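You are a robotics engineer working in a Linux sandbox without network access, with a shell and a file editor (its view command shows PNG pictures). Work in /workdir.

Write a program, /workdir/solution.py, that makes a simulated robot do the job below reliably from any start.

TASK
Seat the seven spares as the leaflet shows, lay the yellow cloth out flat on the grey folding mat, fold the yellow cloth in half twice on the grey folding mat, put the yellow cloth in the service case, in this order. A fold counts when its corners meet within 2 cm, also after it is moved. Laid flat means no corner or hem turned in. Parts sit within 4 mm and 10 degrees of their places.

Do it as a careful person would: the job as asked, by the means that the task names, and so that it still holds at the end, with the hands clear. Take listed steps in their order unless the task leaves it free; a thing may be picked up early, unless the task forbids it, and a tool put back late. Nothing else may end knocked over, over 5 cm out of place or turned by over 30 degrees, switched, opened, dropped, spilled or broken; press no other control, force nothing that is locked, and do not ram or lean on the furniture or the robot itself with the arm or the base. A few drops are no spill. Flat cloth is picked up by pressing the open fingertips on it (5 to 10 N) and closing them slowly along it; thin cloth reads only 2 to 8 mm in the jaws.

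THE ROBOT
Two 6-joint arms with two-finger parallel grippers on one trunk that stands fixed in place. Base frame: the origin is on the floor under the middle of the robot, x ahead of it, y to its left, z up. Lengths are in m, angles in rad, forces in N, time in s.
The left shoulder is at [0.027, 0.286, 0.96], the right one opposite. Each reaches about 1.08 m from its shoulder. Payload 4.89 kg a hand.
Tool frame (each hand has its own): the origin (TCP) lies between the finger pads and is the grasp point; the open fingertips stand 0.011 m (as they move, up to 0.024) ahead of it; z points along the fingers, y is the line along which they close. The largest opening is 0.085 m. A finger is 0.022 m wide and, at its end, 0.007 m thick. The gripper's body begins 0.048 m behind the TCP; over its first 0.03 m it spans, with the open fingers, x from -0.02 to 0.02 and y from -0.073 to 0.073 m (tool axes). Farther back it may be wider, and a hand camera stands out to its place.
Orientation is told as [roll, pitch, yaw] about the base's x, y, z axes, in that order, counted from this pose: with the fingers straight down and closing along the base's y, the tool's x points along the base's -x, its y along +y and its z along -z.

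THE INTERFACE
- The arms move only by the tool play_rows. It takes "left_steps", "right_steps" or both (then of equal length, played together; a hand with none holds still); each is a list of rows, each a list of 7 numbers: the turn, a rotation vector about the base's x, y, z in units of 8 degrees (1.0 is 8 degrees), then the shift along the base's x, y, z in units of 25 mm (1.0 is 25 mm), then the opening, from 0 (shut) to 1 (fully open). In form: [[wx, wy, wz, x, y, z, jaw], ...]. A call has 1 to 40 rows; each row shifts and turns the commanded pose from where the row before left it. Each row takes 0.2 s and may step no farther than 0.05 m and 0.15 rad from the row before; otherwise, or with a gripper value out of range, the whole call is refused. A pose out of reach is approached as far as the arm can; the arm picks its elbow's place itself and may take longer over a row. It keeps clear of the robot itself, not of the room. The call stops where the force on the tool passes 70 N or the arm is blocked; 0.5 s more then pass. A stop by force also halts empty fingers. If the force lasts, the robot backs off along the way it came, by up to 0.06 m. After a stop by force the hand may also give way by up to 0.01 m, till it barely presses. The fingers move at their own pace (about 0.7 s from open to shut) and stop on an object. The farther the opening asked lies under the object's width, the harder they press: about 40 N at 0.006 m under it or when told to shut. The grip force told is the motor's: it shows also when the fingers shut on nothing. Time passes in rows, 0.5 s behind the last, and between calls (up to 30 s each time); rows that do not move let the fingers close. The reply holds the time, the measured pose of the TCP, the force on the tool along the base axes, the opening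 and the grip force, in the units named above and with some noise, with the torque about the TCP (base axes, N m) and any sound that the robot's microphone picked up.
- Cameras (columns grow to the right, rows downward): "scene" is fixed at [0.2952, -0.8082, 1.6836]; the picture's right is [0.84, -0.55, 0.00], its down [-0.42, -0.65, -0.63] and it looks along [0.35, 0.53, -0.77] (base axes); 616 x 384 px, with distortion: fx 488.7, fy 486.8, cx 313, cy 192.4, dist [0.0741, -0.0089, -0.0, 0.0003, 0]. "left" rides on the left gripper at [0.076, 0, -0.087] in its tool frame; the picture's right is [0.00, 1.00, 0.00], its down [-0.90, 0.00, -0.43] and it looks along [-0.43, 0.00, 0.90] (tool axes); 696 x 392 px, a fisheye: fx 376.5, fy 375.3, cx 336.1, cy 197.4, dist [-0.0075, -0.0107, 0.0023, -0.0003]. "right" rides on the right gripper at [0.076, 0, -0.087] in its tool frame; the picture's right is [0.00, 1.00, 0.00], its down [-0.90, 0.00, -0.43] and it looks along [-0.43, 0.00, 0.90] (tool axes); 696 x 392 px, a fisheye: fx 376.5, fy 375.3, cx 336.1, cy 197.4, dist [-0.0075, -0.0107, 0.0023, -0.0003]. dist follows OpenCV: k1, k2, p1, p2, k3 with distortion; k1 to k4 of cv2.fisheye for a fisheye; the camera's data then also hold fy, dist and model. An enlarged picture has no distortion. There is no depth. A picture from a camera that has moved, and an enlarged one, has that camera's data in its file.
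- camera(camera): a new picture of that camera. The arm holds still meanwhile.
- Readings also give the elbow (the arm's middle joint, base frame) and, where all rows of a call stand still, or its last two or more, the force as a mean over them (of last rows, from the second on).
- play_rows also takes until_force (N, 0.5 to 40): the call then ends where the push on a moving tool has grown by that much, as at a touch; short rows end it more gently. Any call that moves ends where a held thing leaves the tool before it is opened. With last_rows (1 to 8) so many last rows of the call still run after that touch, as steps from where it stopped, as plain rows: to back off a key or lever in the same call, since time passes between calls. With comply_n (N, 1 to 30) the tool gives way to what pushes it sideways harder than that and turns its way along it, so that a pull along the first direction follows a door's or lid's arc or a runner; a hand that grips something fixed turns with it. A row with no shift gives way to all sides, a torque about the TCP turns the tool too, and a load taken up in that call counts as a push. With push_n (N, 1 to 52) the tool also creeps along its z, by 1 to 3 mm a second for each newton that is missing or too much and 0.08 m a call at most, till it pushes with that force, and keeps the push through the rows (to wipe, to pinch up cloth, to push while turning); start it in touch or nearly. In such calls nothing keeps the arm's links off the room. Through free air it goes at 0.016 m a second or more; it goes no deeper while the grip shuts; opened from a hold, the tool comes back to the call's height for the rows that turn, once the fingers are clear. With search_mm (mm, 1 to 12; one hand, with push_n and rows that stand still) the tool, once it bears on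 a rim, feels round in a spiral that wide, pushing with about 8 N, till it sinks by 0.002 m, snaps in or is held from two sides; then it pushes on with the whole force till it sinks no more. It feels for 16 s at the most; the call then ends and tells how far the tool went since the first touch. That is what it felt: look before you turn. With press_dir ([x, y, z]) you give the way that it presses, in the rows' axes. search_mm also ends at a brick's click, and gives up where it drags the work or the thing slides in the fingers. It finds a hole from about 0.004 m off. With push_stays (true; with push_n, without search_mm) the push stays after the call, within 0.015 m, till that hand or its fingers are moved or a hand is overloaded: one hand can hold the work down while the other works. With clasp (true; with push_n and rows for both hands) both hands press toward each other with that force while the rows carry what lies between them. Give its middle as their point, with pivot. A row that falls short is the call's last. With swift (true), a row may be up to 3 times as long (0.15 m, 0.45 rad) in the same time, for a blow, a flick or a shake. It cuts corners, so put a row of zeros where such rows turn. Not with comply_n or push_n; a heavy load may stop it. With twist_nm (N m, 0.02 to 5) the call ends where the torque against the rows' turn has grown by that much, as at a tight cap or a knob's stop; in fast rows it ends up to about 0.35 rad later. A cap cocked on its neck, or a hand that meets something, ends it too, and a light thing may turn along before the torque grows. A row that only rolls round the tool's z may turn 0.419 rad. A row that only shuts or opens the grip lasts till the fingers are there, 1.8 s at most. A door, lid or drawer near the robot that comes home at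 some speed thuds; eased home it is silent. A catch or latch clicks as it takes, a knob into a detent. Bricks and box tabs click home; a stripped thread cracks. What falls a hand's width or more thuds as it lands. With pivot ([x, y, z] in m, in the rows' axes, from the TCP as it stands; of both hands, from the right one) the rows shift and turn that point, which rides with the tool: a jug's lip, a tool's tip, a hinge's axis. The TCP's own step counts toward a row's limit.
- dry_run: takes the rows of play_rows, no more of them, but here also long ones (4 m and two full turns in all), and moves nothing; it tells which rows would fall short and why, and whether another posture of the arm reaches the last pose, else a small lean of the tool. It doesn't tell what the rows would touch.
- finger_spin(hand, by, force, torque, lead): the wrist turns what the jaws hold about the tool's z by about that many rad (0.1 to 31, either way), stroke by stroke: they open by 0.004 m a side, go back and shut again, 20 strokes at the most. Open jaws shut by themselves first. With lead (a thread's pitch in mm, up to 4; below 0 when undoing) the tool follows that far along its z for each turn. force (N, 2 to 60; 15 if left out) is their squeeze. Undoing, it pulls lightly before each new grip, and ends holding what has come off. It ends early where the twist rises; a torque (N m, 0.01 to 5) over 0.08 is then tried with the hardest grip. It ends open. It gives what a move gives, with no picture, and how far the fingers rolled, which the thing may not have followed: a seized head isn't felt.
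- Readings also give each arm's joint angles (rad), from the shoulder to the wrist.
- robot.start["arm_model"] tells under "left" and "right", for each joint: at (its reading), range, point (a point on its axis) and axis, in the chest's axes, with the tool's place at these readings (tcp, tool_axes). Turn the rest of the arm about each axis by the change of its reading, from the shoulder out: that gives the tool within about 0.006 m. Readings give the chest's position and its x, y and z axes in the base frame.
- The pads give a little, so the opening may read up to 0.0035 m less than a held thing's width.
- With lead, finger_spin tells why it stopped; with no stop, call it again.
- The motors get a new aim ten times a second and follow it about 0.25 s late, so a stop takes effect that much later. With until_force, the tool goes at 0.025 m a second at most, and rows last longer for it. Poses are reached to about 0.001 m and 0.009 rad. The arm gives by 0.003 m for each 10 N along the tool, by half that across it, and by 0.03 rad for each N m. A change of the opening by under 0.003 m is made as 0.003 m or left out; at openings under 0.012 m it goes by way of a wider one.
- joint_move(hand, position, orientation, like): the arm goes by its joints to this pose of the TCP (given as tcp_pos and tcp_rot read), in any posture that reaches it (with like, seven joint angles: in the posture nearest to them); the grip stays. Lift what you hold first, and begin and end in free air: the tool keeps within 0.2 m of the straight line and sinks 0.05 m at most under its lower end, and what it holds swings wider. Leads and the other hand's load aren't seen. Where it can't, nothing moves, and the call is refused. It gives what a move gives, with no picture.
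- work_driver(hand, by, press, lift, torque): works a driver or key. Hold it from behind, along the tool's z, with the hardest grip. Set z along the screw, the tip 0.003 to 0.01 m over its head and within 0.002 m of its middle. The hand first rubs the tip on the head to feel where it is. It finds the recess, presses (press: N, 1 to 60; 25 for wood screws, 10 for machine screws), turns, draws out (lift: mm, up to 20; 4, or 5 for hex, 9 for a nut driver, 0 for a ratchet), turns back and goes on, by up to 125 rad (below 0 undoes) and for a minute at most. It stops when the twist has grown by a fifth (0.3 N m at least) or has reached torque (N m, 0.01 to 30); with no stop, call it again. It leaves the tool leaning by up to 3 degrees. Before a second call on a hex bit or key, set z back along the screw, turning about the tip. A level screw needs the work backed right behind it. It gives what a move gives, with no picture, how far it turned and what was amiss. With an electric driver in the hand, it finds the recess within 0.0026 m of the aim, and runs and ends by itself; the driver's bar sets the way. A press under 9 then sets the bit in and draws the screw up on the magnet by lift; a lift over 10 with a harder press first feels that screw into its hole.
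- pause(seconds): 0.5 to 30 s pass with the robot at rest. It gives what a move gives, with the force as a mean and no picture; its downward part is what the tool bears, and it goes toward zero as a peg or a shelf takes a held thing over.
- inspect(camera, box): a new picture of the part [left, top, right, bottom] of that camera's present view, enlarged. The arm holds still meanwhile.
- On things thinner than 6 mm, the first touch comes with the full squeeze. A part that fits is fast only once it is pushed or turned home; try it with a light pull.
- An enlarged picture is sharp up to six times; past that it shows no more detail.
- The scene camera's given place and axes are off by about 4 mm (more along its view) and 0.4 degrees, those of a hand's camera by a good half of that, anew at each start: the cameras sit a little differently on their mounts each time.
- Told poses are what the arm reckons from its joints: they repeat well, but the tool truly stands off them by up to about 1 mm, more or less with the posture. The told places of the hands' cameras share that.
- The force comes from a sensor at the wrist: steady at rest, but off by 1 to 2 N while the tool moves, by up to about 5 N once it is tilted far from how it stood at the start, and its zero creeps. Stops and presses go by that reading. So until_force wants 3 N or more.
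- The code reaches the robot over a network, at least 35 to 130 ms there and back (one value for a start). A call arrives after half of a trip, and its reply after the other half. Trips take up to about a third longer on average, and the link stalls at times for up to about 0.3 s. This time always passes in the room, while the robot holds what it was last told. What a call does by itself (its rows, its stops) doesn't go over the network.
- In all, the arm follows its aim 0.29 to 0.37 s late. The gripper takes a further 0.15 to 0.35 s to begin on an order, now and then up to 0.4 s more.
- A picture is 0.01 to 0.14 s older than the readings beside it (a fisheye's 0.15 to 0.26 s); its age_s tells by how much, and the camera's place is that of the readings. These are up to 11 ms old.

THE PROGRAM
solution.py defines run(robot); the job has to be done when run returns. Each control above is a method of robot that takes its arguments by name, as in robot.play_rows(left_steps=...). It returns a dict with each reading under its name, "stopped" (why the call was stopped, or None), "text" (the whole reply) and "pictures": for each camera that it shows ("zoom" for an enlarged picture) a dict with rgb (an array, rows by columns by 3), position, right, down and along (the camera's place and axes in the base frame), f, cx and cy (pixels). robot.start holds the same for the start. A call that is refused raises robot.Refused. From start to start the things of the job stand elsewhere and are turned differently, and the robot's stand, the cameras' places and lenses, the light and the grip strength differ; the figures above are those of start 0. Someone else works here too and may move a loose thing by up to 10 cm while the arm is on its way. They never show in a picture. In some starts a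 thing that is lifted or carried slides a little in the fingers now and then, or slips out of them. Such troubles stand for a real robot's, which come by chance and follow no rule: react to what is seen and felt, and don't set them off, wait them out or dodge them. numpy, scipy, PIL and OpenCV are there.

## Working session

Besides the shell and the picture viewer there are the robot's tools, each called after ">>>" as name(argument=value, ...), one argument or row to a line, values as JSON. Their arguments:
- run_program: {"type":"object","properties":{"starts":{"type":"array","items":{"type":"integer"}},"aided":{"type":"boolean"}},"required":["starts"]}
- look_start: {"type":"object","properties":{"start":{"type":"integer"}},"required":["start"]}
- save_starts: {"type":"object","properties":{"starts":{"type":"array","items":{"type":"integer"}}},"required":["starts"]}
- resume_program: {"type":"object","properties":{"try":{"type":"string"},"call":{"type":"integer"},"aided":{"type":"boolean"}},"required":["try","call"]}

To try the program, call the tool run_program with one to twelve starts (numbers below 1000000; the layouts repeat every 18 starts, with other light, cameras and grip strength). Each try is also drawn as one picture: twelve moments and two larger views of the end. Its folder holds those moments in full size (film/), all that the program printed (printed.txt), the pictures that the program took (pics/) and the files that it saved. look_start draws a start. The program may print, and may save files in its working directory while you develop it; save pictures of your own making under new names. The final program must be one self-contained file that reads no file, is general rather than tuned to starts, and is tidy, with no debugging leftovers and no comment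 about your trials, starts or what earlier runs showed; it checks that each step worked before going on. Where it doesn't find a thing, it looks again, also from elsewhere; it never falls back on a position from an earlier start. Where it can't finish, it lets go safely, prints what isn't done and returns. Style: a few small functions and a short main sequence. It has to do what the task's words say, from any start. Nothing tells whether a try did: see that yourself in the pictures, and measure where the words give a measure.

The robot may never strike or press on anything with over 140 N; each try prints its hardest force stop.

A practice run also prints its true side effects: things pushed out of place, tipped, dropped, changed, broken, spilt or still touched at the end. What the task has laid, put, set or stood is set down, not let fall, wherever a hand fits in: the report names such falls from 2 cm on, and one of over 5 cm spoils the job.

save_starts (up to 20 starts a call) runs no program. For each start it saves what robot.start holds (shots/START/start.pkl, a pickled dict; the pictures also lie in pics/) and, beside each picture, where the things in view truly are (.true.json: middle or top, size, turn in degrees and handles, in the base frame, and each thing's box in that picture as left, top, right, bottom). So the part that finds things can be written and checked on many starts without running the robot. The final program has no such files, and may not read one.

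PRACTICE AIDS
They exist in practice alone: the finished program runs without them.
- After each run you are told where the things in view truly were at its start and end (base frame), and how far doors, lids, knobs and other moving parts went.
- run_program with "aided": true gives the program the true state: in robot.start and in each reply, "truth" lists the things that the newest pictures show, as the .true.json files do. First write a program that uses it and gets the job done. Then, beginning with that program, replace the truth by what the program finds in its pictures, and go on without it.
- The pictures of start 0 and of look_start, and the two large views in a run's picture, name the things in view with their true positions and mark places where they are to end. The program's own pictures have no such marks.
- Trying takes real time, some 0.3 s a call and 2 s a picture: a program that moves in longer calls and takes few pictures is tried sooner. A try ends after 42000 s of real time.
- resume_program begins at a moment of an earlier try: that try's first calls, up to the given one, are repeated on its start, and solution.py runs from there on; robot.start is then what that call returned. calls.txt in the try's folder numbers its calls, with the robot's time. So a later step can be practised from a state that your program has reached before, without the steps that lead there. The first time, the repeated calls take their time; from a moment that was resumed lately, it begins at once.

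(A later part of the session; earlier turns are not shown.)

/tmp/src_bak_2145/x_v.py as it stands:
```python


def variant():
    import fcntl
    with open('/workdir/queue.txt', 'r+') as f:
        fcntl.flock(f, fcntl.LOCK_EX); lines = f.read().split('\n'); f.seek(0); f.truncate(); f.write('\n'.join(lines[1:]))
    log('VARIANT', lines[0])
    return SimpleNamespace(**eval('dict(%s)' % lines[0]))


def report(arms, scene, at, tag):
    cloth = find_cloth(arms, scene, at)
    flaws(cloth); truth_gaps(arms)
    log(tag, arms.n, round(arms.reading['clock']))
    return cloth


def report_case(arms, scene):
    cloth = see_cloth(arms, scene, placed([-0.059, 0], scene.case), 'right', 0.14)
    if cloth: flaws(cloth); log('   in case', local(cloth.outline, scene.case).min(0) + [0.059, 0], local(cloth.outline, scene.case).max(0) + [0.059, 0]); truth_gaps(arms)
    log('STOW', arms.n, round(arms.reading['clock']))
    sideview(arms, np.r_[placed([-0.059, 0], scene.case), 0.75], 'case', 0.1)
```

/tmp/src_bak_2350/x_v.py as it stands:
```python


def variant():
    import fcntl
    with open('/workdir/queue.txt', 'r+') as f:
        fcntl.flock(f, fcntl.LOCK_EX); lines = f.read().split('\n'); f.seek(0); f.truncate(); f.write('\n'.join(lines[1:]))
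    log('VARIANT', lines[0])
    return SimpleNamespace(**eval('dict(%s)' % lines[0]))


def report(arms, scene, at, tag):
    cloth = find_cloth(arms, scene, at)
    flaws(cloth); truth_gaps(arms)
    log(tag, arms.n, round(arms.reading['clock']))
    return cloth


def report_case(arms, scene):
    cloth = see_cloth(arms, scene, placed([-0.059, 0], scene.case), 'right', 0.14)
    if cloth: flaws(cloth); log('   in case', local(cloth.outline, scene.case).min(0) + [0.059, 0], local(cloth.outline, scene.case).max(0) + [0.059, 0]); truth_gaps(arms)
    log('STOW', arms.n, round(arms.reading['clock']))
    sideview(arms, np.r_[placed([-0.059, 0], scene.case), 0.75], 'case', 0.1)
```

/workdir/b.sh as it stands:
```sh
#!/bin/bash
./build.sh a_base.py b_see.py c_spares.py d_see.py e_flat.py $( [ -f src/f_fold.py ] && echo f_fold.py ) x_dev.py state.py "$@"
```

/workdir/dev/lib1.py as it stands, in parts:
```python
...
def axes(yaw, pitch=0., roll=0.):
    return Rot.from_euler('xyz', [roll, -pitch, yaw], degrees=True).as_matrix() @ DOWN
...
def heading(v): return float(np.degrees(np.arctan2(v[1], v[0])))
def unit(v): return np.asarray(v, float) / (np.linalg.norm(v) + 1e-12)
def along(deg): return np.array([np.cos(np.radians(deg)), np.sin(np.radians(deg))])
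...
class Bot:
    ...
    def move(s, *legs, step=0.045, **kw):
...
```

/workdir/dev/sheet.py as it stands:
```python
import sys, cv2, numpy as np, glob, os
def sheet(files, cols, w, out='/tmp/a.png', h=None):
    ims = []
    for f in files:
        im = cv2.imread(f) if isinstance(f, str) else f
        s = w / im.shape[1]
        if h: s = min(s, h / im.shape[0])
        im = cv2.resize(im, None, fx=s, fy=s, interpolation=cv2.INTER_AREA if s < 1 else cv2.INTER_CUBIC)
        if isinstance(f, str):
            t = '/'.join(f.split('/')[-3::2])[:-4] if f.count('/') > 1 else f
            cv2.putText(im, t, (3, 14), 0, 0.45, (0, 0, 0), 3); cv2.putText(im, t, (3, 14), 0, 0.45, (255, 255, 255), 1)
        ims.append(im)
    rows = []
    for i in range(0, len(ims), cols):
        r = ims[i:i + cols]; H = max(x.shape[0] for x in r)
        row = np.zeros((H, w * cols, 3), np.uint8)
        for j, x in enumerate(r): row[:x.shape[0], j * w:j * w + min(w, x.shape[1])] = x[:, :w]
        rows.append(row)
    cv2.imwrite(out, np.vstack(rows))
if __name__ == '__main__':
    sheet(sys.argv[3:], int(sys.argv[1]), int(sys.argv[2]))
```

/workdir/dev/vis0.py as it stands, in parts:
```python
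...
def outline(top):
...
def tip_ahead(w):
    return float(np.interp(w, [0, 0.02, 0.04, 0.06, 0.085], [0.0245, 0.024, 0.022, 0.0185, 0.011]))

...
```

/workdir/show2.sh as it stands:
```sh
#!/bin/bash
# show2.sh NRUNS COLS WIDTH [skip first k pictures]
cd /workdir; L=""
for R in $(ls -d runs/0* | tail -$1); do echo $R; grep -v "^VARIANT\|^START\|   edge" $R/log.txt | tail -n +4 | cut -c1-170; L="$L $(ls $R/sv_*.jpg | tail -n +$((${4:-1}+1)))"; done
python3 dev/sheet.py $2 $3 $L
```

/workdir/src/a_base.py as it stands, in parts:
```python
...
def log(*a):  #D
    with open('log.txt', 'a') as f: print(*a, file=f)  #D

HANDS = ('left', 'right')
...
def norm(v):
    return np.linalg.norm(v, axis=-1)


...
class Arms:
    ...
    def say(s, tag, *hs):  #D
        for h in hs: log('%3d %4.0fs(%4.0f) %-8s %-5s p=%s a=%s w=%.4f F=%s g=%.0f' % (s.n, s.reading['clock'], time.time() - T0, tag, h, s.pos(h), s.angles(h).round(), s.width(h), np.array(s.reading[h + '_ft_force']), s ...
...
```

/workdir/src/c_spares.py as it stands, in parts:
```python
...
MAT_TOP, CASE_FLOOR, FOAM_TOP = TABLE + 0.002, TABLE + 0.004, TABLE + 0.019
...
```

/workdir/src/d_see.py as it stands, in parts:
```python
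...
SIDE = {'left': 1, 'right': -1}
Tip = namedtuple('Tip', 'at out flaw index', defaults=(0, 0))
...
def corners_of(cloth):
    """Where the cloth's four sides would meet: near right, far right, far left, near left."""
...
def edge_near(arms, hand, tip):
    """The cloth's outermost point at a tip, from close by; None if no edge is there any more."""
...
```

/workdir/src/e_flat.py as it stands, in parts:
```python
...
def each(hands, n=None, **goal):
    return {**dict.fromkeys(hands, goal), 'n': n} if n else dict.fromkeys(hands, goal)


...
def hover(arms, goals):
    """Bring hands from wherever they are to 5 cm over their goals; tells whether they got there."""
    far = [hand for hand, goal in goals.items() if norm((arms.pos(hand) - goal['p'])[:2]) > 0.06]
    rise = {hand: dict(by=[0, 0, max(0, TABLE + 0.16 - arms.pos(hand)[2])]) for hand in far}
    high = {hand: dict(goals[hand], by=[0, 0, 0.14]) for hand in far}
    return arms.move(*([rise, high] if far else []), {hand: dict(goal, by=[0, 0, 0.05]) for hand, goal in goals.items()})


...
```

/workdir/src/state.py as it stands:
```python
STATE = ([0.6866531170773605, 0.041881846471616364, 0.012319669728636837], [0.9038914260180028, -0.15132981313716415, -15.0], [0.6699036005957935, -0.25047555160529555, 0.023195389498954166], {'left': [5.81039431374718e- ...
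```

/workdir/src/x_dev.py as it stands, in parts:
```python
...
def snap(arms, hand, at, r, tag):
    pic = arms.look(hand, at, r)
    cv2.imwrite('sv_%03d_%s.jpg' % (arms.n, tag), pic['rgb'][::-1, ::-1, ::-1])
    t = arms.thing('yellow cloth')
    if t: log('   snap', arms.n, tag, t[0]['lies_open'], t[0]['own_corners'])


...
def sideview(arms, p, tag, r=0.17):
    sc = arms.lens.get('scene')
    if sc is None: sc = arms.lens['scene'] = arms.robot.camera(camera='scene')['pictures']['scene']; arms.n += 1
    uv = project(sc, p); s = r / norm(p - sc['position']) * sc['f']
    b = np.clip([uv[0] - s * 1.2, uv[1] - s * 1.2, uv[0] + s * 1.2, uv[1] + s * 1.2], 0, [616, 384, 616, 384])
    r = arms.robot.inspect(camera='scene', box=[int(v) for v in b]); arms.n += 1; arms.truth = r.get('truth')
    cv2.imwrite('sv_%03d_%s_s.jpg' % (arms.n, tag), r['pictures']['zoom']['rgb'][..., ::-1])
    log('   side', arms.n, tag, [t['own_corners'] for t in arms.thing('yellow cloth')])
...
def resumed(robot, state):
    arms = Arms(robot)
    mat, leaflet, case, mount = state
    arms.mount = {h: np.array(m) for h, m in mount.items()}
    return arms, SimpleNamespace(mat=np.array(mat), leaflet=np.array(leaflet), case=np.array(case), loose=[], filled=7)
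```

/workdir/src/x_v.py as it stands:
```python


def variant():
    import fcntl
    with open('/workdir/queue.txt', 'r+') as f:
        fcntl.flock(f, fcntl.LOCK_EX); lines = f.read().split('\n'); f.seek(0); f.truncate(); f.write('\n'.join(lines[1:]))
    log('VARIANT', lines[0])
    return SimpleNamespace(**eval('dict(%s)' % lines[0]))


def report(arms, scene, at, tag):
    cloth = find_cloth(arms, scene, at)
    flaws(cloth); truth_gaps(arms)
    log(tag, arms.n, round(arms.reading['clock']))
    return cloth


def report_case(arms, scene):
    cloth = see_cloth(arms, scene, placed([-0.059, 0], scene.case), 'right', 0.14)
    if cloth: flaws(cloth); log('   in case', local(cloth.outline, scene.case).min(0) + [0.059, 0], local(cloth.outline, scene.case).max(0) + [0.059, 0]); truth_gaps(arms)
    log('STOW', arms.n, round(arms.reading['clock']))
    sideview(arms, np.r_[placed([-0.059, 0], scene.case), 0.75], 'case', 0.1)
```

View /tmp/a.png

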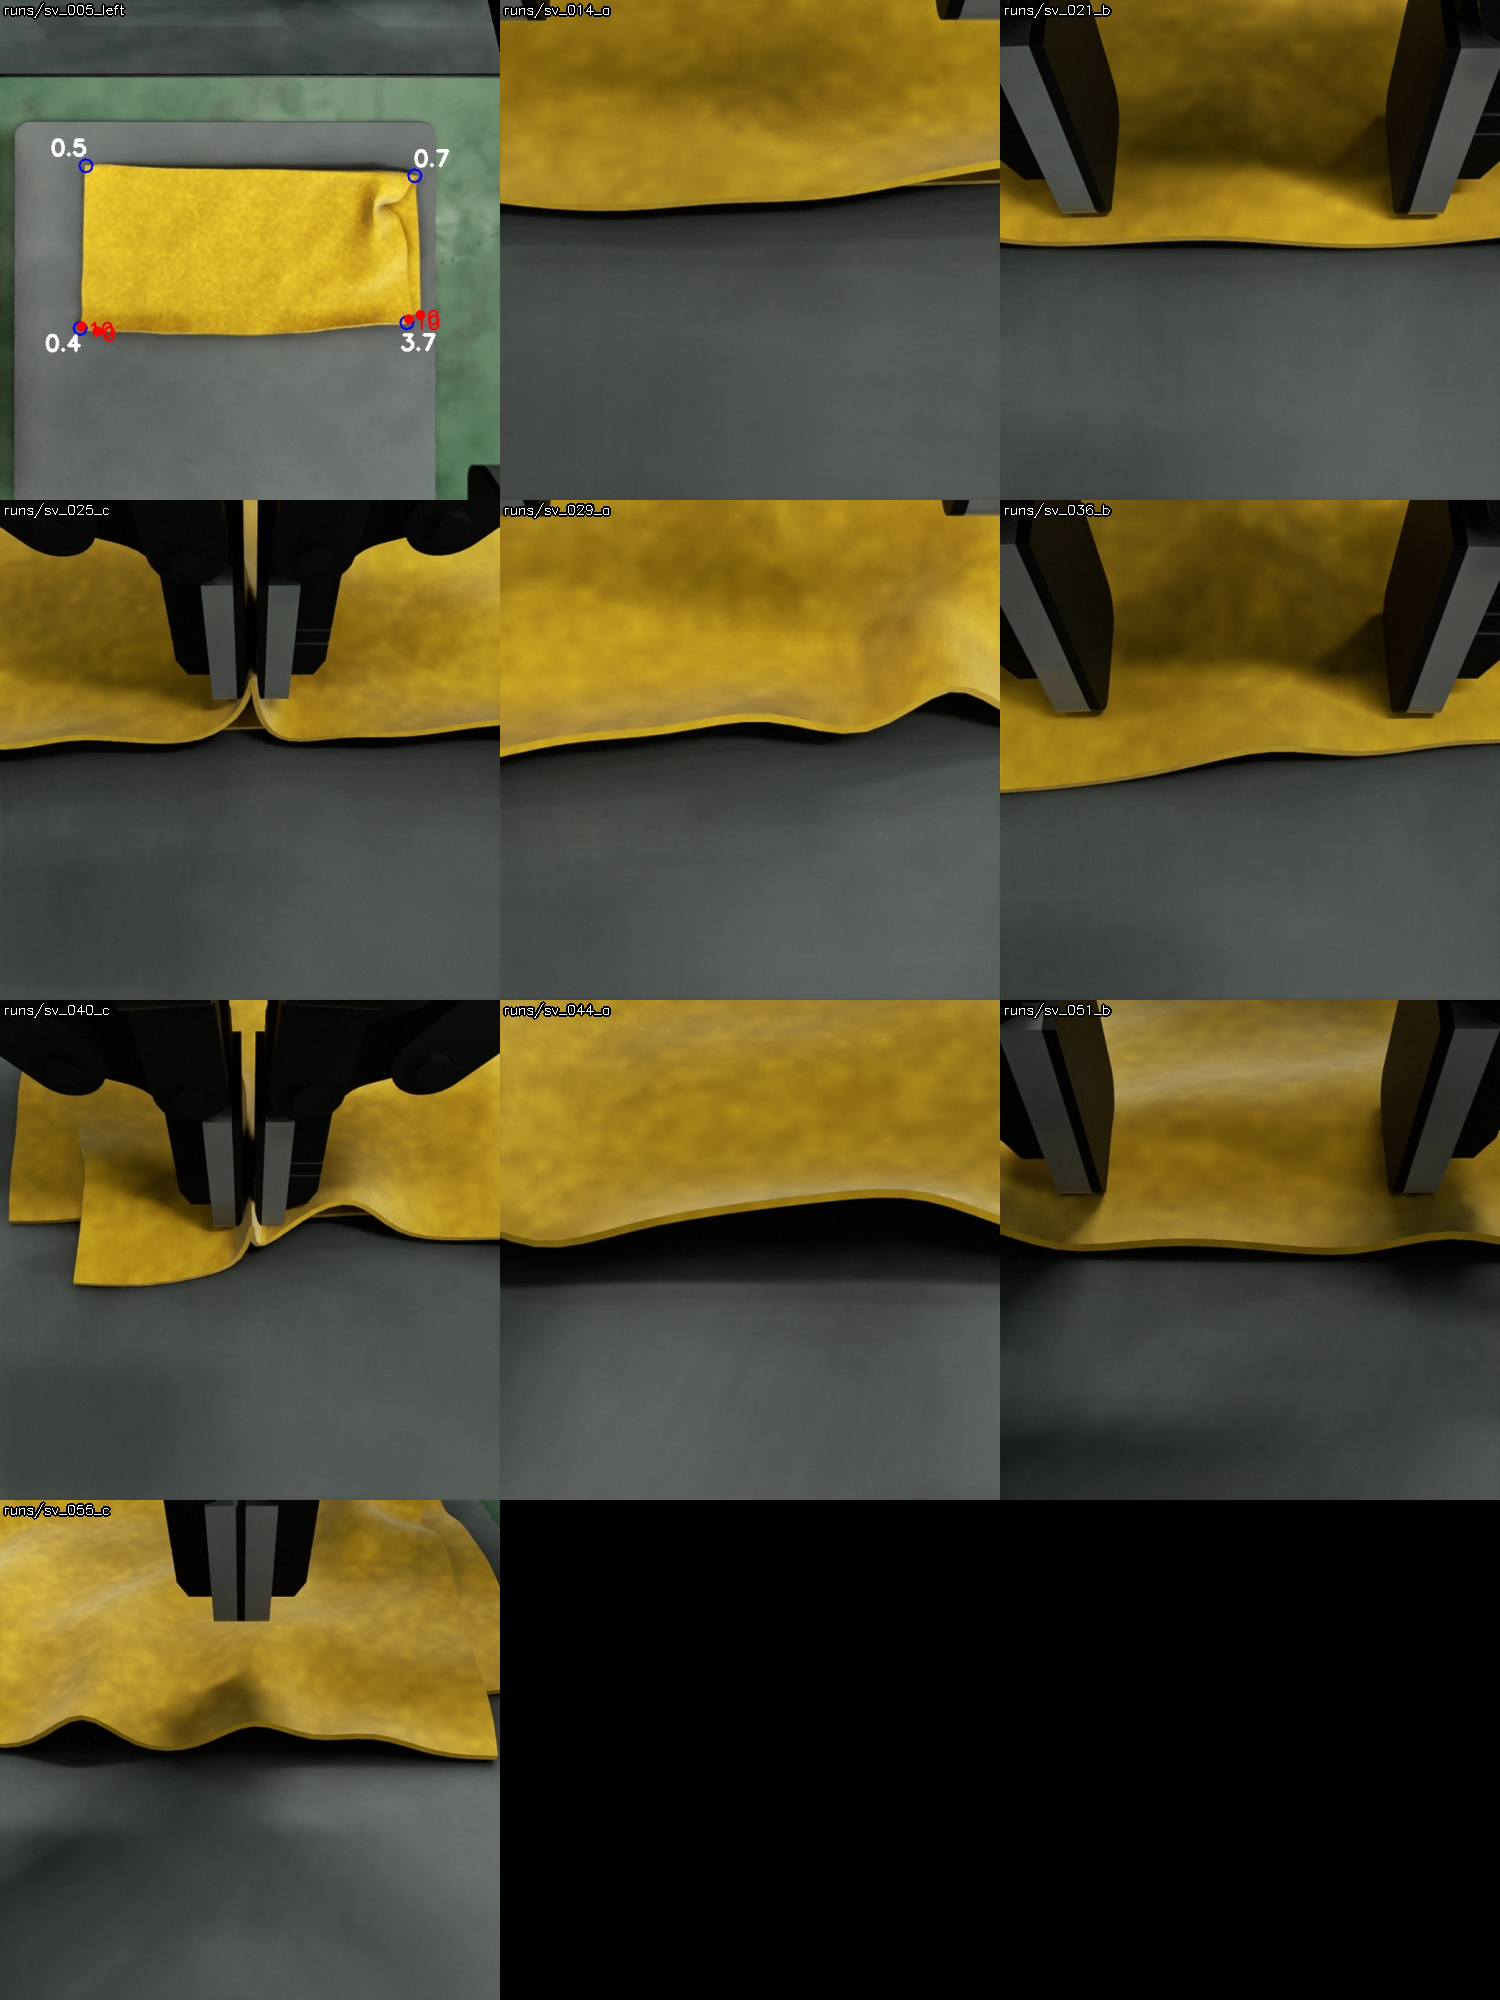

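```bash
cd /workdir; cat > src/x_u.py <<'E'


def tip_goal(at, yaw, z, opening=0, pitch=0, roll=0):
    frame = axes(yaw, pitch, roll)
    rise = z + (opening / 2 + 0.007) * abs(frame[2, 1]) + 0.008 * abs(frame[2, 0])
    return dict(p=np.r_[at, MAT_TOP + rise] - frame[:, 2] * tip_ahead(opening), yaw=yaw, tilt=(pitch, roll), w=opening)


def ridge(arms, hand, at, yaw, opening=0.042, pitch=0):
    arms.move({hand: tip_goal(at, yaw, 0.014, opening, pitch), 'step': 0.015}, {hand: tip_goal(at, yaw, 0.005, opening, pitch), 'n': 3})
    arms.move(each([hand], 4), each([hand], 7, w=0.014), each([hand], w=0), push_n=7)
    arms.say('ridge', hand)


def pair(mid, way, span, z, pitch=12, slant=0, opening=0, back=0):
    """left hand toward way, right hand opposite; slant leans both toward way + 90"""
    shift = (back + 0) * along(way - 90)
    return dict(left=tip_goal(mid + shift + span / 2 * along(way), way - 180, z, opening, pitch, slant),
                right=tip_goal(mid + shift - span / 2 * along(way), way, z, opening, pitch, -slant))
E
cat > src/m_u2.py <<'E'


def run(robot):
    V = variant()
    arms, scene = resumed(robot, STATE)
    cloth = report(arms, scene, scene.mat[:2] - [0.07, 0], 'START')
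    nr, fr, fl, nl = corners_of(cloth)
    C, M = (nr + nl) / 2, (fr + fl) / 2
    out = unit(M - C); way = heading(out); L, R = 'left', 'right'
    hover(arms, {L: tip_goal(M, way - 180, 0.004, 0.042)})
    top = edge_near(arms, L, Tip(M, out))
    at = top.at - 0.012 * out
    arms.move({L: tip_goal(at, way - 180, 0.016, 0.042), 'step': 0.015}, {L: tip_goal(at, way - 180, 0.005, 0.042), 'n': 3})
    arms.move(each([L], 4), each([L], 8, by=[*-V.slide * out, 0]), each([L], 2), push_n=4)
    snap(arms, L, np.r_[M - 0.02 * out, 0.75], 0.07, 'slid')
    arms.move(each([L], 3, by=[0, 0, 0.02]), {L: tip_goal(M, way - 180, 0.05, 0.042)})
    snap(arms, L, np.r_[M - 0.02 * out, 0.75], 0.07, 'free')
    low = edge_near(arms, L, Tip(M, out))
    m = low.at + (0.009 - V.over) * out; m = M + out * ((m - M) @ out)
    ridge(arms, L, m, way - 180)
    arms.move({L: tip_goal(m, way - 180, 0.018, 0, 20), 'n': 4}); arms.say('held', L)
    snap(arms, L, np.r_[M - 0.02 * out, 0.76], 0.07, 'held')
    c = C + 0.011 * out
    hover(arms, {R: tip_goal(c, way, 0.004, 0.042)})
    ridge(arms, R, c, way)
    arms.move({R: tip_goal(c, way, 0.018, 0, 0), 'n': 3}); arms.say('held', R)
    snap(arms, R, np.r_[C + 0.02 * out, 0.76], 0.07, 'heldr')
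    mid, span = (m + c) / 2, norm(m - c) - V.slack
    arms.move(pair(mid, way, span, 0.05), pair(mid, way, span, 0.15), step=0.015); arms.say('up', L, R)
    sideview(arms, np.r_[mid, 0.82], 'up', 0.12)
    end = scene.mat[:2] + [-0.14, -0.02]
    arms.move(*[pair(mid + k / 4 * (end + [0.27, 0] - mid), way + k / 4 * (90 - way), span, 0.15) for k in (1, 2, 3, 4)], step=0.02)
    sideview(arms, np.r_[end + [0.27, 0], 0.82], 'hang', 0.12)
    arms.move(*[pair(end, 90, span, z, slant=s, back=b) for b, z, s in ((0.25, 0.135, 0), (0.16, 0.105, 0), (0.1, 0.072, 0), (0.055, 0.04, 32), (0.02, 0.014, 45))], step=0.015)
    arms.say('draped', L, R)
    sideview(arms, np.r_[end + [0.07, 0], 0.76], 'draped', 0.1)
    arms.move({**pair(end, 90, span, 0.014, 12, 45, 0.04, 0.034), 'n': 4}, each(HANDS, 5), {**pair(end, 90, span, 0.014, 12, 45, 0.04, -0.003), 'n': 5}, each(HANDS, 3), each(HANDS, 3, by=[0, 0, 0.04]))
    arms.move({h: dict(by=[0, s * 0.05, 0.05]) for h, s in SIDE.items()})
    cloth = report(arms, scene, end + [0.07, 0], 'FOLD2')
    sideview(arms, np.r_[cloth.outline.mean(0), 0.75], 'e', 0.1)
E
echo "slide=0.028, over=0.008, slack=0.004" > queue.txt; ./b.sh x_v.py x_u.py m_u2.py
```

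```text
1559 solution.py
```

>>> resume_program(
  try="072_start9",
  call=126,
  aided=true,
)

```text
start 9: the program ran to its end; ended at 325 s after 42 calls; force stops 0; side effects: none; picture: runs/074_start9/film.png
truly, at the start (base frame, m): oil bottle middle [0.596, -0.418, 0.782], turned -74.0 degrees; grease pot middle [0.727, -0.577, 0.762], turned 83.0 degrees; filter cartridge middle [0.535, -0.46, 0.764], turned -36.0 degrees; spare relay middle [0.771, -0.384, 0.762], turned -3.0 degrees; shock absorber middle [0.689, -0.383, 0.77], turned -36.0 degrees; suction cup middle [0.827, -0.437, 0.761], turned 128.0 degrees; suction cup middle [0.541, -0.405, 0.761], turned -92.0 degrees; yellow cloth middle [0.605, 0.3, 0.759], its own corners [[0.656, 0.361, 0.741], [0.65, 0.301, 0.741], [0.52, 0.244, 0.741], [0.649, 0.259, 0.741]], 24% lying open; grey folding mat top [0.688, 0.043, 0.742], turned -90.0 degrees; case top [0.611, -0.25, 0.744], turned -90.0 degrees; service case middle [0.67, -0.25, 0.752], turned -90.0 degrees; leaflet middle [0.996, -0.174, 0.873], turned -104.0 degrees
truly, at the end (base frame, m): oil bottle middle [0.596, -0.418, 0.782], turned -74.0 degrees; grease pot middle [0.727, -0.577, 0.762], turned 83.0 degrees; filter cartridge middle [0.535, -0.46, 0.764], turned -36.0 degrees; spare relay middle [0.771, -0.384, 0.762], turned -3.0 degrees; shock absorber middle [0.689, -0.383, 0.77], turned -36.0 degrees; suction cup middle [0.827, -0.437, 0.761], turned 128.0 degrees; suction cup middle [0.541, -0.405, 0.761], turned -92.0 degrees; yellow cloth middle [0.621, 0.019, 0.747], its own corners [[0.693, 0.073, 0.758], [0.652, 0.083, 0.743], [0.687, 0.084, 0.743], [0.687, 0.084, 0.745]], 28% lying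 open; grey folding mat top [0.688, 0.043, 0.742], turned -90.0 degrees; case top [0.611, -0.25, 0.744], turned -90.0 degrees; service case middle [0.67, -0.25, 0.752], turned -90.0 degrees
```

```bash
cd /workdir; ./show2.sh 1 5 380
```

```text
runs/074_start9
   snap 12 slid 0.5 [[0.68, -0.069, 0.757], [0.671, 0.19, 0.757], [0.671, 0.207, 0.743], [0.685, -0.064, 0.743]]
   snap 15 free 0.5 [[0.68, -0.068, 0.756], [0.672, 0.191, 0.754], [0.671, 0.207, 0.743], [0.685, -0.064, 0.743]]
 19  282s(  47) ridge    left  p=[0.6828 0.0651 0.7673] a=[-180.   -0.   -0.] w=0.0019 F=[0.2 2.6 5.6] g=21
 20  284s(  50) held     left  p=[0.6889 0.0627 0.7829] a=[-180.   20.    0.] w=0.0019 F=[-0.7  0.7 -1.8] g=22
   snap 22 held 0.46 [[0.69, -0.059, 0.754], [0.686, 0.176, 0.75], [0.689, 0.183, 0.744], [0.693, -0.051, 0.743]]
  STOPPED 25 stopped in row 11 (right hand): the held thing left the tool; the commanded pose is now the measured one
 25  294s(  84) ridge    right p=[0.5595 0.0652 0.7678] a=[0. 0. 0.] w=0.0201 F=[0.7 0.  1.3] g=0
 26  296s(  91) held     right p=[0.559  0.064  0.7841] a=[0. 0. 0.] w=0.0030 F=[ 0.9 -0.1  0.1] g=22
   snap 28 heldr 0.44 [[0.682, -0.059, 0.755], [0.682, 0.176, 0.751], [0.686, 0.182, 0.744], [0.689, -0.051, 0.743]]
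 29  300s( 107) up       left  p=[0.6849 0.064  0.9177] a=[-180.   12.    0.] w=0.0019 F=[-0.5 -0.4 -1.1] g=22
 29  300s( 107) up       right p=[0.5557 0.0637 0.9172] a=[ 0. 12. -0.] w=0.0030 F=[ 0.9 -0.1 -0.8] g=22
   side 31 up [[[0.668, 0.03, 0.772], [0.686, 0.101, 0.796], [0.682, 0.058, 0.775], [0.679, 0.042, 0.78]]]
   side 33 hang [[[0.85, 0.069, 0.772], [0.784, 0.087, 0.794], [0.816, 0.084, 0.774], [0.84, 0.08, 0.78]]]
 34  309s( 158) draped   left  p=[0.5491 0.0851 0.78  ] a=[-90.  12.  45.] w=0.0019 F=[1.4 0.7 1.4] g=22
 34  309s( 158) draped   right p=[ 0.5498 -0.0401  0.7796] a=[ 90.  12. -45.] w=0.0030 F=[1.  0.1 0.2] g=22
   side 35 draped [[[0.697, 0.071, 0.756], [0.652, 0.083, 0.743], [0.687, 0.084, 0.743], [0.686, 0.084, 0.745]]]
   cloth 41 left area 0.27 0.28 [[0.693, 0.073, 0.758], [0.652, 0.083, 0.743], [0.687, 0.084, 0.743], [0.687, 0.084, 0.745]]
   flaws [([0.693, 0.089], 46, 28), ([0.541, 0.084], 140, 23), ([0.611, 0.088], 92, 13)] sides [0.1363 0.1436 0.154  0.1377] diag [0.199 0.205]
   GAPS [45, 2, 35, 18, 20, 35] 2d [42, 0, 35, 13, 13, 35] z [15.  0.  0.  2.] 0.28
FOLD2 41 325
   side 42 e [[[0.693, 0.073, 0.758], [0.652, 0.083, 0.743], [0.687, 0.084, 0.743], [0.687, 0.084, 0.745]]]
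```

View /tmp/a.png

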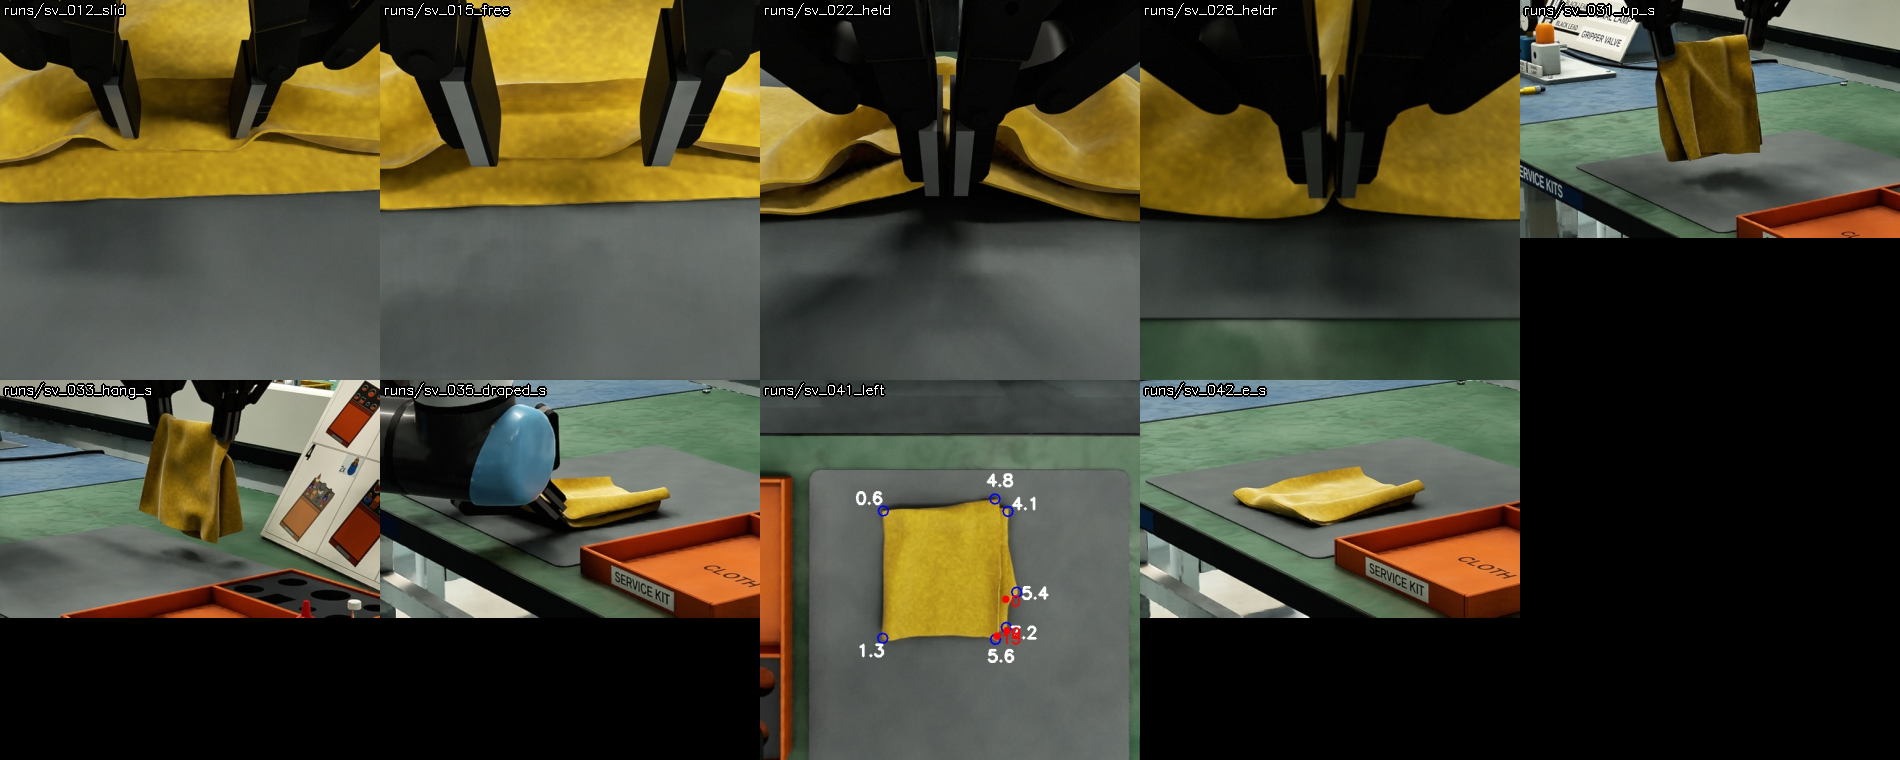

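```bash
cd /workdir; python3 - <<'E'
p='src/x_u.py'; s=open(p).read()
s=s.replace("""    arms.move(each([hand], 4), each([hand], 7, w=0.014), each([hand], w=0), push_n=7)
""","""    arms.move(each([hand], 4), each([hand], 7, w=0.014), each([hand], w=0), push_n=7)
    if arms.reading['stopped']: arms.move(each([hand], w=0), push_n=7)
""")
open(p,'w').write(s)
p='src/m_u2.py'; s=open(p).read()
old=s[s.index("    snap(arms, L, np.r_[M - 0.02 * out, 0.75], 0.07, 'slid')"):s.index("    arms.move({L: tip_goal(m, way - 180, 0.018")]
new="""    low = edge_near(arms, L, Tip(top.at, out))
    bare = (low.at - top.at) @ out + V.slide; log('bare', bare)
    arms.move(each([L], 2), each([L], 6, by=[*(bare - V.bare) * out, 0]), each([L], 2), push_n=4)
    m = M + out * ((low.at - M) @ out - 0.011 + V.over)
    arms.move(each([L], 2, by=[0, 0, 0.01]), {L: tip_goal(m, way - 180, 0.014, 0.042, V.pitch)})
    snap(arms, L, np.r_[M - 0.01 * out, 0.75], 0.05, 'free')
    arms.move({L: tip_goal(m, way - 180, 0.005, 0.042, V.pitch), 'n': 3}); arms.move(each([L], 4), push_n=7, push_stays=True)
    snap(arms, L, np.r_[M - 0.01 * out, 0.75], 0.05, 'on')
    arms.move(each([L], 2), each([L], 7, w=0.014), each([L], w=0), push_n=7)
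    if arms.reading['stopped']: arms.move(each([L], w=0), push_n=7)
"""
s=s.replace(old,new).replace("0.018, 0, 20)","0.018, 0, V.pitch)").replace("    snap(arms, R, np.r_[C + 0.02 * out, 0.76], 0.07, 'heldr')\n","")
open(p,'w').write(s)
E
echo "slide=0.024, bare=0.007, over=0.001, pitch=15, slack=0.002" > queue.txt; ./b.sh x_v.py x_u.py m_u2.py
```

```text
1563 solution.py
```

>>> resume_program(
  try="072_start9",
  call=126,
  aided=true,
)

```text
start 9: the program ran to its end; ended at 328 s after 42 calls; force stops 0; side effects: none; picture: runs/075_start9/film.png
truly, at the start (base frame, m): oil bottle middle [0.596, -0.418, 0.782], turned -74.0 degrees; grease pot middle [0.727, -0.577, 0.762], turned 83.0 degrees; filter cartridge middle [0.535, -0.46, 0.764], turned -36.0 degrees; spare relay middle [0.771, -0.384, 0.762], turned -3.0 degrees; shock absorber middle [0.689, -0.383, 0.77], turned -36.0 degrees; suction cup middle [0.827, -0.437, 0.761], turned 128.0 degrees; suction cup middle [0.541, -0.405, 0.761], turned -92.0 degrees; yellow cloth middle [0.605, 0.3, 0.759], its own corners [[0.656, 0.361, 0.741], [0.65, 0.301, 0.741], [0.52, 0.244, 0.741], [0.649, 0.259, 0.741]], 24% lying open; grey folding mat top [0.688, 0.043, 0.742], turned -90.0 degrees; case top [0.611, -0.25, 0.744], turned -90.0 degrees; service case middle [0.67, -0.25, 0.752], turned -90.0 degrees; leaflet middle [0.996, -0.174, 0.873], turned -104.0 degrees
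truly, at the end (base frame, m): oil bottle middle [0.596, -0.418, 0.782], turned -74.0 degrees; grease pot middle [0.727, -0.577, 0.762], turned 83.0 degrees; filter cartridge middle [0.535, -0.46, 0.764], turned -36.0 degrees; spare relay middle [0.771, -0.384, 0.762], turned -3.0 degrees; shock absorber middle [0.689, -0.383, 0.77], turned -36.0 degrees; suction cup middle [0.827, -0.437, 0.761], turned 128.0 degrees; suction cup middle [0.541, -0.405, 0.761], turned -92.0 degrees; yellow cloth middle [0.645, 0.067, 0.755], its own corners [[0.68, 0.127, 0.751], [0.662, 0.1, 0.743], [0.662, 0.161, 0.743], [0.676, 0.123, 0.745]], 24% lying open; grey folding mat top [0.688, 0.043, 0.742], turned -90.0 degrees; case top [0.611, -0.25, 0.744], turned -90.0 degrees; service case middle [0.67, -0.25, 0.752], turned -90.0 degrees
```

```bash
cd /workdir; ./show2.sh 1 4 450
```

```text
runs/075_start9
bare 0.022000000000014532
   snap 16 free 0.51 [[0.68, -0.073, 0.753], [0.672, 0.195, 0.753], [0.671, 0.207, 0.743], [0.685, -0.064, 0.743]]
   snap 20 on 0.51 [[0.68, -0.073, 0.753], [0.671, 0.195, 0.755], [0.671, 0.207, 0.743], [0.685, -0.064, 0.743]]
 22  291s(  93) held     left  p=[0.6755 0.0637 0.783 ] a=[-180.   15.    0.] w=0.0030 F=[-0.6  0.  -0.7] g=6
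   snap 24 held 0.46 [[0.691, -0.055, 0.753], [0.689, 0.177, 0.752], [0.69, 0.187, 0.743], [0.69, -0.053, 0.743]]
  SHORT 25 right [0.5588 0.064  0.8176 0.0299 0.     0.     0.042 ] [0.5575 0.0507 0.911 ] [0.     0.1146 0.    ] ['right hand out of reach, approached as far as the arm 
  SHORT 26 right [0.5588 0.064  0.7686 0.0299 0.     0.     0.042 ] [0.5573 0.0547 0.8712] [0.     0.1146 0.1146] ['right hand out of reach, approached as far as the arm 
 27  298s( 115) ridge    right p=[0.5571 0.0548 0.8633] a=[0. 0. 0.] w=0.0403 F=[0.3 0.3 0.2] g=0
  SHORT 28 right [0.5588 0.064  0.7845 0.0299 0.     0.     0.    ] [0.5578 0.0555 0.8551] [0.     0.1146 0.1146] ['right hand out of reach, approached as far as the arm 
 28  300s( 120) held     right p=[0.5578 0.0555 0.8551] a=[0. 0. 0.] w=0.0000 F=[ 0.9 -0.5  0.2] g=16
 29  302s( 127) up       left  p=[0.6747 0.064  0.9174] a=[-180.   12.    0.] w=0.0030 F=[-0.7  0.3 -1.3] g=5
 29  302s( 127) up       right p=[0.5546 0.0643 0.918 ] a=[ 0. 12. -0.] w=0.0000 F=[ 0.9 -0.1 -0.2] g=16
   side 31 up [[[0.685, 0.07, 0.771], [0.705, 0.083, 0.788], [0.74, 0.065, 0.786], [0.699, 0.078, 0.776]]]
   side 33 hang [[[0.803, 0.115, 0.778], [0.799, 0.121, 0.793], [0.818, 0.152, 0.792], [0.803, 0.116, 0.78]]]
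 34  312s( 166) draped   left  p=[0.549  0.0796 0.7804] a=[-90.  12.  45.] w=0.0030 F=[1.2 0.1 1.5] g=6
 34  312s( 166) draped   right p=[ 0.5494 -0.0358  0.7797] a=[ 90.  12. -45.] w=0.0000 F=[ 0.2 -0.2  0.1] g=15
   side 35 draped [[[0.679, 0.127, 0.751], [0.662, 0.1, 0.743], [0.662, 0.16, 0.743], [0.676, 0.123, 0.745]]]
   cloth 41 left area 0.24 0.24 [[0.68, 0.127, 0.751], [0.662, 0.1, 0.743], [0.662, 0.161, 0.743], [0.676, 0.123, 0.745]]
   flaws [([0.596, 0.036], -136, 96), ([0.662, 0.169], 86, 46), ([0.743, 0.077], 0, 34), ([0.608, 0.122], 127, 22), ([0.546, 0.075], 175, 29)] sides [0.1452 0.118  0.1429
   GAPS [33, 41, 61, 8, 39, 27] 2d [32, 40, 61, 6, 38, 27] z [8. 0. 0. 2.] 0.24
FOLD2 41 327
   side 42 e [[[0.68, 0.127, 0.751], [0.662, 0.1, 0.743], [0.662, 0.161, 0.743], [0.676, 0.123, 0.745]]]
```

View /tmp/a.png

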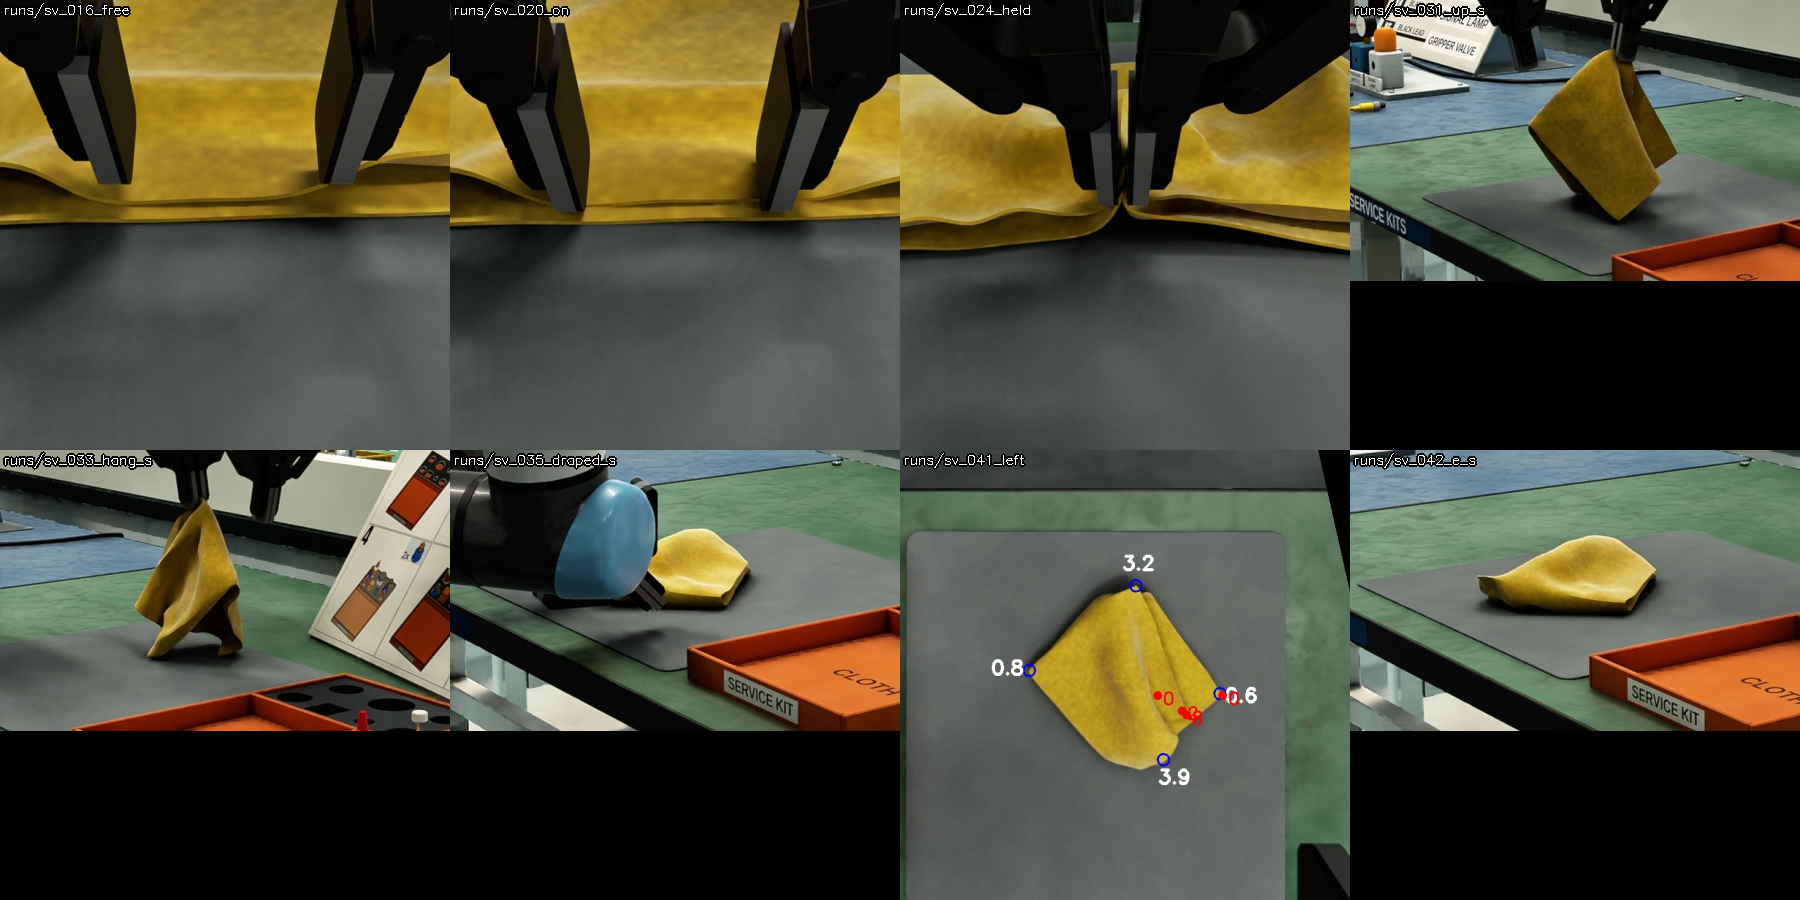

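```bash
cd /workdir; python3 - <<'E'
p='src/m_u2.py'; s=open(p).read()
s=s.replace("c = C + 0.011 * out","c = C + 0.013 * out").replace("tip_goal(c, way, 0.004, 0.042)","tip_goal(c, way, 0.004, 0.042, V.pitch)").replace("ridge(arms, R, c, way)","ridge(arms, R, c, way, pitch=V.pitch)").replace("tip_goal(c, way, 0.018, 0, 0)","tip_goal(c, way, 0.018, 0, V.pitch)")
s=s.replace("    snap(arms, L, np.r_[M - 0.01 * out, 0.75], 0.05, 'free')\n","")
s=s.replace("    sideview(arms, np.r_[end + [0.07, 0], 0.76], 'draped', 0.1)\n","    for h in HANDS: snap(arms, h, np.r_[end + [0.07, 0.03 * SIDE[h]], 0.76], 0.1, 'dr')\n")
open(p,'w').write(s)
p='src/x_u.py'; s=open(p).read()
s=s.replace("pitch=12","pitch=15")
open(p,'w').write(s)
E
sed -i 's/0.014, 12, 45/0.014, 15, 45/g' src/m_u2.py
echo "slide=0.024, bare=0.007, over=0.001, pitch=15, slack=0.002" > queue.txt; ./b.sh x_v.py x_u.py m_u2.py
```

```text
1562 solution.py
```

>>> resume_program(
  try="072_start9",
  call=126,
  aided=true,
)

```text
start 9: the program ran to its end; ended at 333 s after 43 calls; force stops 0; side effects: none; picture: runs/076_start9/film.png
truly, at the start (base frame, m): oil bottle middle [0.596, -0.418, 0.782], turned -74.0 degrees; grease pot middle [0.727, -0.577, 0.762], turned 83.0 degrees; filter cartridge middle [0.535, -0.46, 0.764], turned -36.0 degrees; spare relay middle [0.771, -0.384, 0.762], turned -3.0 degrees; shock absorber middle [0.689, -0.383, 0.77], turned -36.0 degrees; suction cup middle [0.827, -0.437, 0.761], turned 128.0 degrees; suction cup middle [0.541, -0.405, 0.761], turned -92.0 degrees; yellow cloth middle [0.605, 0.3, 0.759], its own corners [[0.656, 0.361, 0.741], [0.65, 0.301, 0.741], [0.52, 0.244, 0.741], [0.649, 0.259, 0.741]], 24% lying open; grey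 folding mat top [0.688, 0.043, 0.742], turned -90.0 degrees; case top [0.611, -0.25, 0.744], turned -90.0 degrees; service case middle [0.67, -0.25, 0.752], turned -90.0 degrees; leaflet middle [0.996, -0.174, 0.873], turned -104.0 degrees
truly, at the end (base frame, m): oil bottle middle [0.596, -0.418, 0.782], turned -74.0 degrees; grease pot middle [0.727, -0.577, 0.762], turned 83.0 degrees; filter cartridge middle [0.535, -0.46, 0.764], turned -36.0 degrees; spare relay middle [0.771, -0.384, 0.762], turned -3.0 degrees; shock absorber middle [0.689, -0.383, 0.77], turned -36.0 degrees; suction cup middle [0.827, -0.437, 0.761], turned 128.0 degrees; suction cup middle [0.541, -0.405, 0.761], turned -92.0 degrees; yellow cloth middle [0.643, -0.019, 0.75], its own corners [[0.688, 0.081, 0.753], [0.686, 0.079, 0.743], [0.747, -0.057, 0.745], [0.74, -0.081, 0.743]], 35% lying open; grey folding mat top [0.688, 0.043, 0.742], turned -90.0 degrees; case top [0.611, -0.25, 0.744], turned -90.0 degrees; service case middle [0.67, -0.25, 0.752], turned -90.0 degrees
```

```bash
cd /workdir; ./show2.sh 1 4 450
```

```text
runs/076_start9
bare 0.022400000000011598
   snap 18 on 0.51 [[0.681, -0.074, 0.753], [0.671, 0.195, 0.756], [0.671, 0.207, 0.743], [0.685, -0.064, 0.743]]
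 20  285s(  66) held     left  p=[0.6751 0.0647 0.7818] a=[-180.   15.    0.] w=0.0023 F=[-0.4 -0.6 -1.6] g=22
   snap 22 held 0.49 [[0.689, -0.057, 0.754], [0.68, 0.183, 0.753], [0.673, 0.204, 0.744], [0.686, -0.063, 0.743]]
 25  300s( 125) ridge    right p=[0.5576 0.0631 0.7688] a=[ 0. 15.  0.] w=0.0034 F=[ 3.  -1.4  6.1] g=3
 26  302s( 136) held     right p=[0.5543 0.0646 0.782 ] a=[ 0. 15. -0.] w=0.0019 F=[ 5.  -0.3 -0.1] g=22
 27  305s( 146) up       left  p=[0.6762 0.0646 0.9182] a=[-180.   15.    0.] w=0.0023 F=[-4.9 -0.2 -1.3] g=22
 27  305s( 146) up       right p=[0.5554 0.0636 0.9176] a=[ 0. 15.  0.] w=0.0019 F=[ 5.7 -0.6 -0.7] g=22
   side 29 up [[[0.667, 0.047, 0.77], [0.665, 0.085, 0.772], [0.596, 0.124, 0.743], [0.594, 0.018, 0.743]]]
   side 31 hang [[[0.833, 0.075, 0.77], [0.812, 0.069, 0.772], [0.731, -0.041, 0.743], [0.748, -0.07, 0.743]]]
 32  315s( 193) draped   left  p=[0.5493 0.0799 0.7797] a=[-90.  15.  45.] w=0.0023 F=[ 0.9 -2.4  1. ] g=22
 32  315s( 193) draped   right p=[ 0.5492 -0.0365  0.7799] a=[ 90.  15. -45.] w=0.0019 F=[1.  2.3 0. ] g=22
   snap 34 dr 0.34 [[0.688, 0.08, 0.753], [0.686, 0.079, 0.743], [0.747, -0.056, 0.745], [0.739, -0.081, 0.743]]
   snap 36 dr 0.34 [[0.688, 0.08, 0.753], [0.686, 0.079, 0.743], [0.747, -0.056, 0.745], [0.739, -0.081, 0.743]]
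   cloth 42 left area 0.35 0.35 [[0.688, 0.081, 0.753], [0.686, 0.079, 0.743], [0.747, -0.057, 0.745], [0.74, -0.081, 0.743]]
   flaws [([0.546, 0.09], 133, 134), ([0.616, 0.092], 51, 32), ([0.538, 0.02], -146, 29), ([0.743, -0.093], -37, 40), ([0.741, 0.018], 40, 32)] sides [0.1619 0.1642 0.442
   GAPS [10, 25, 149, 170, 150, 169] 2d [3, 25, 149, 170, 150, 169] z [10.  0.  2.  0.] 0.35
FOLD2 42 332
   side 43 e [[[0.688, 0.081, 0.753], [0.686, 0.079, 0.743], [0.747, -0.057, 0.745], [0.74, -0.081, 0.743]]]
```

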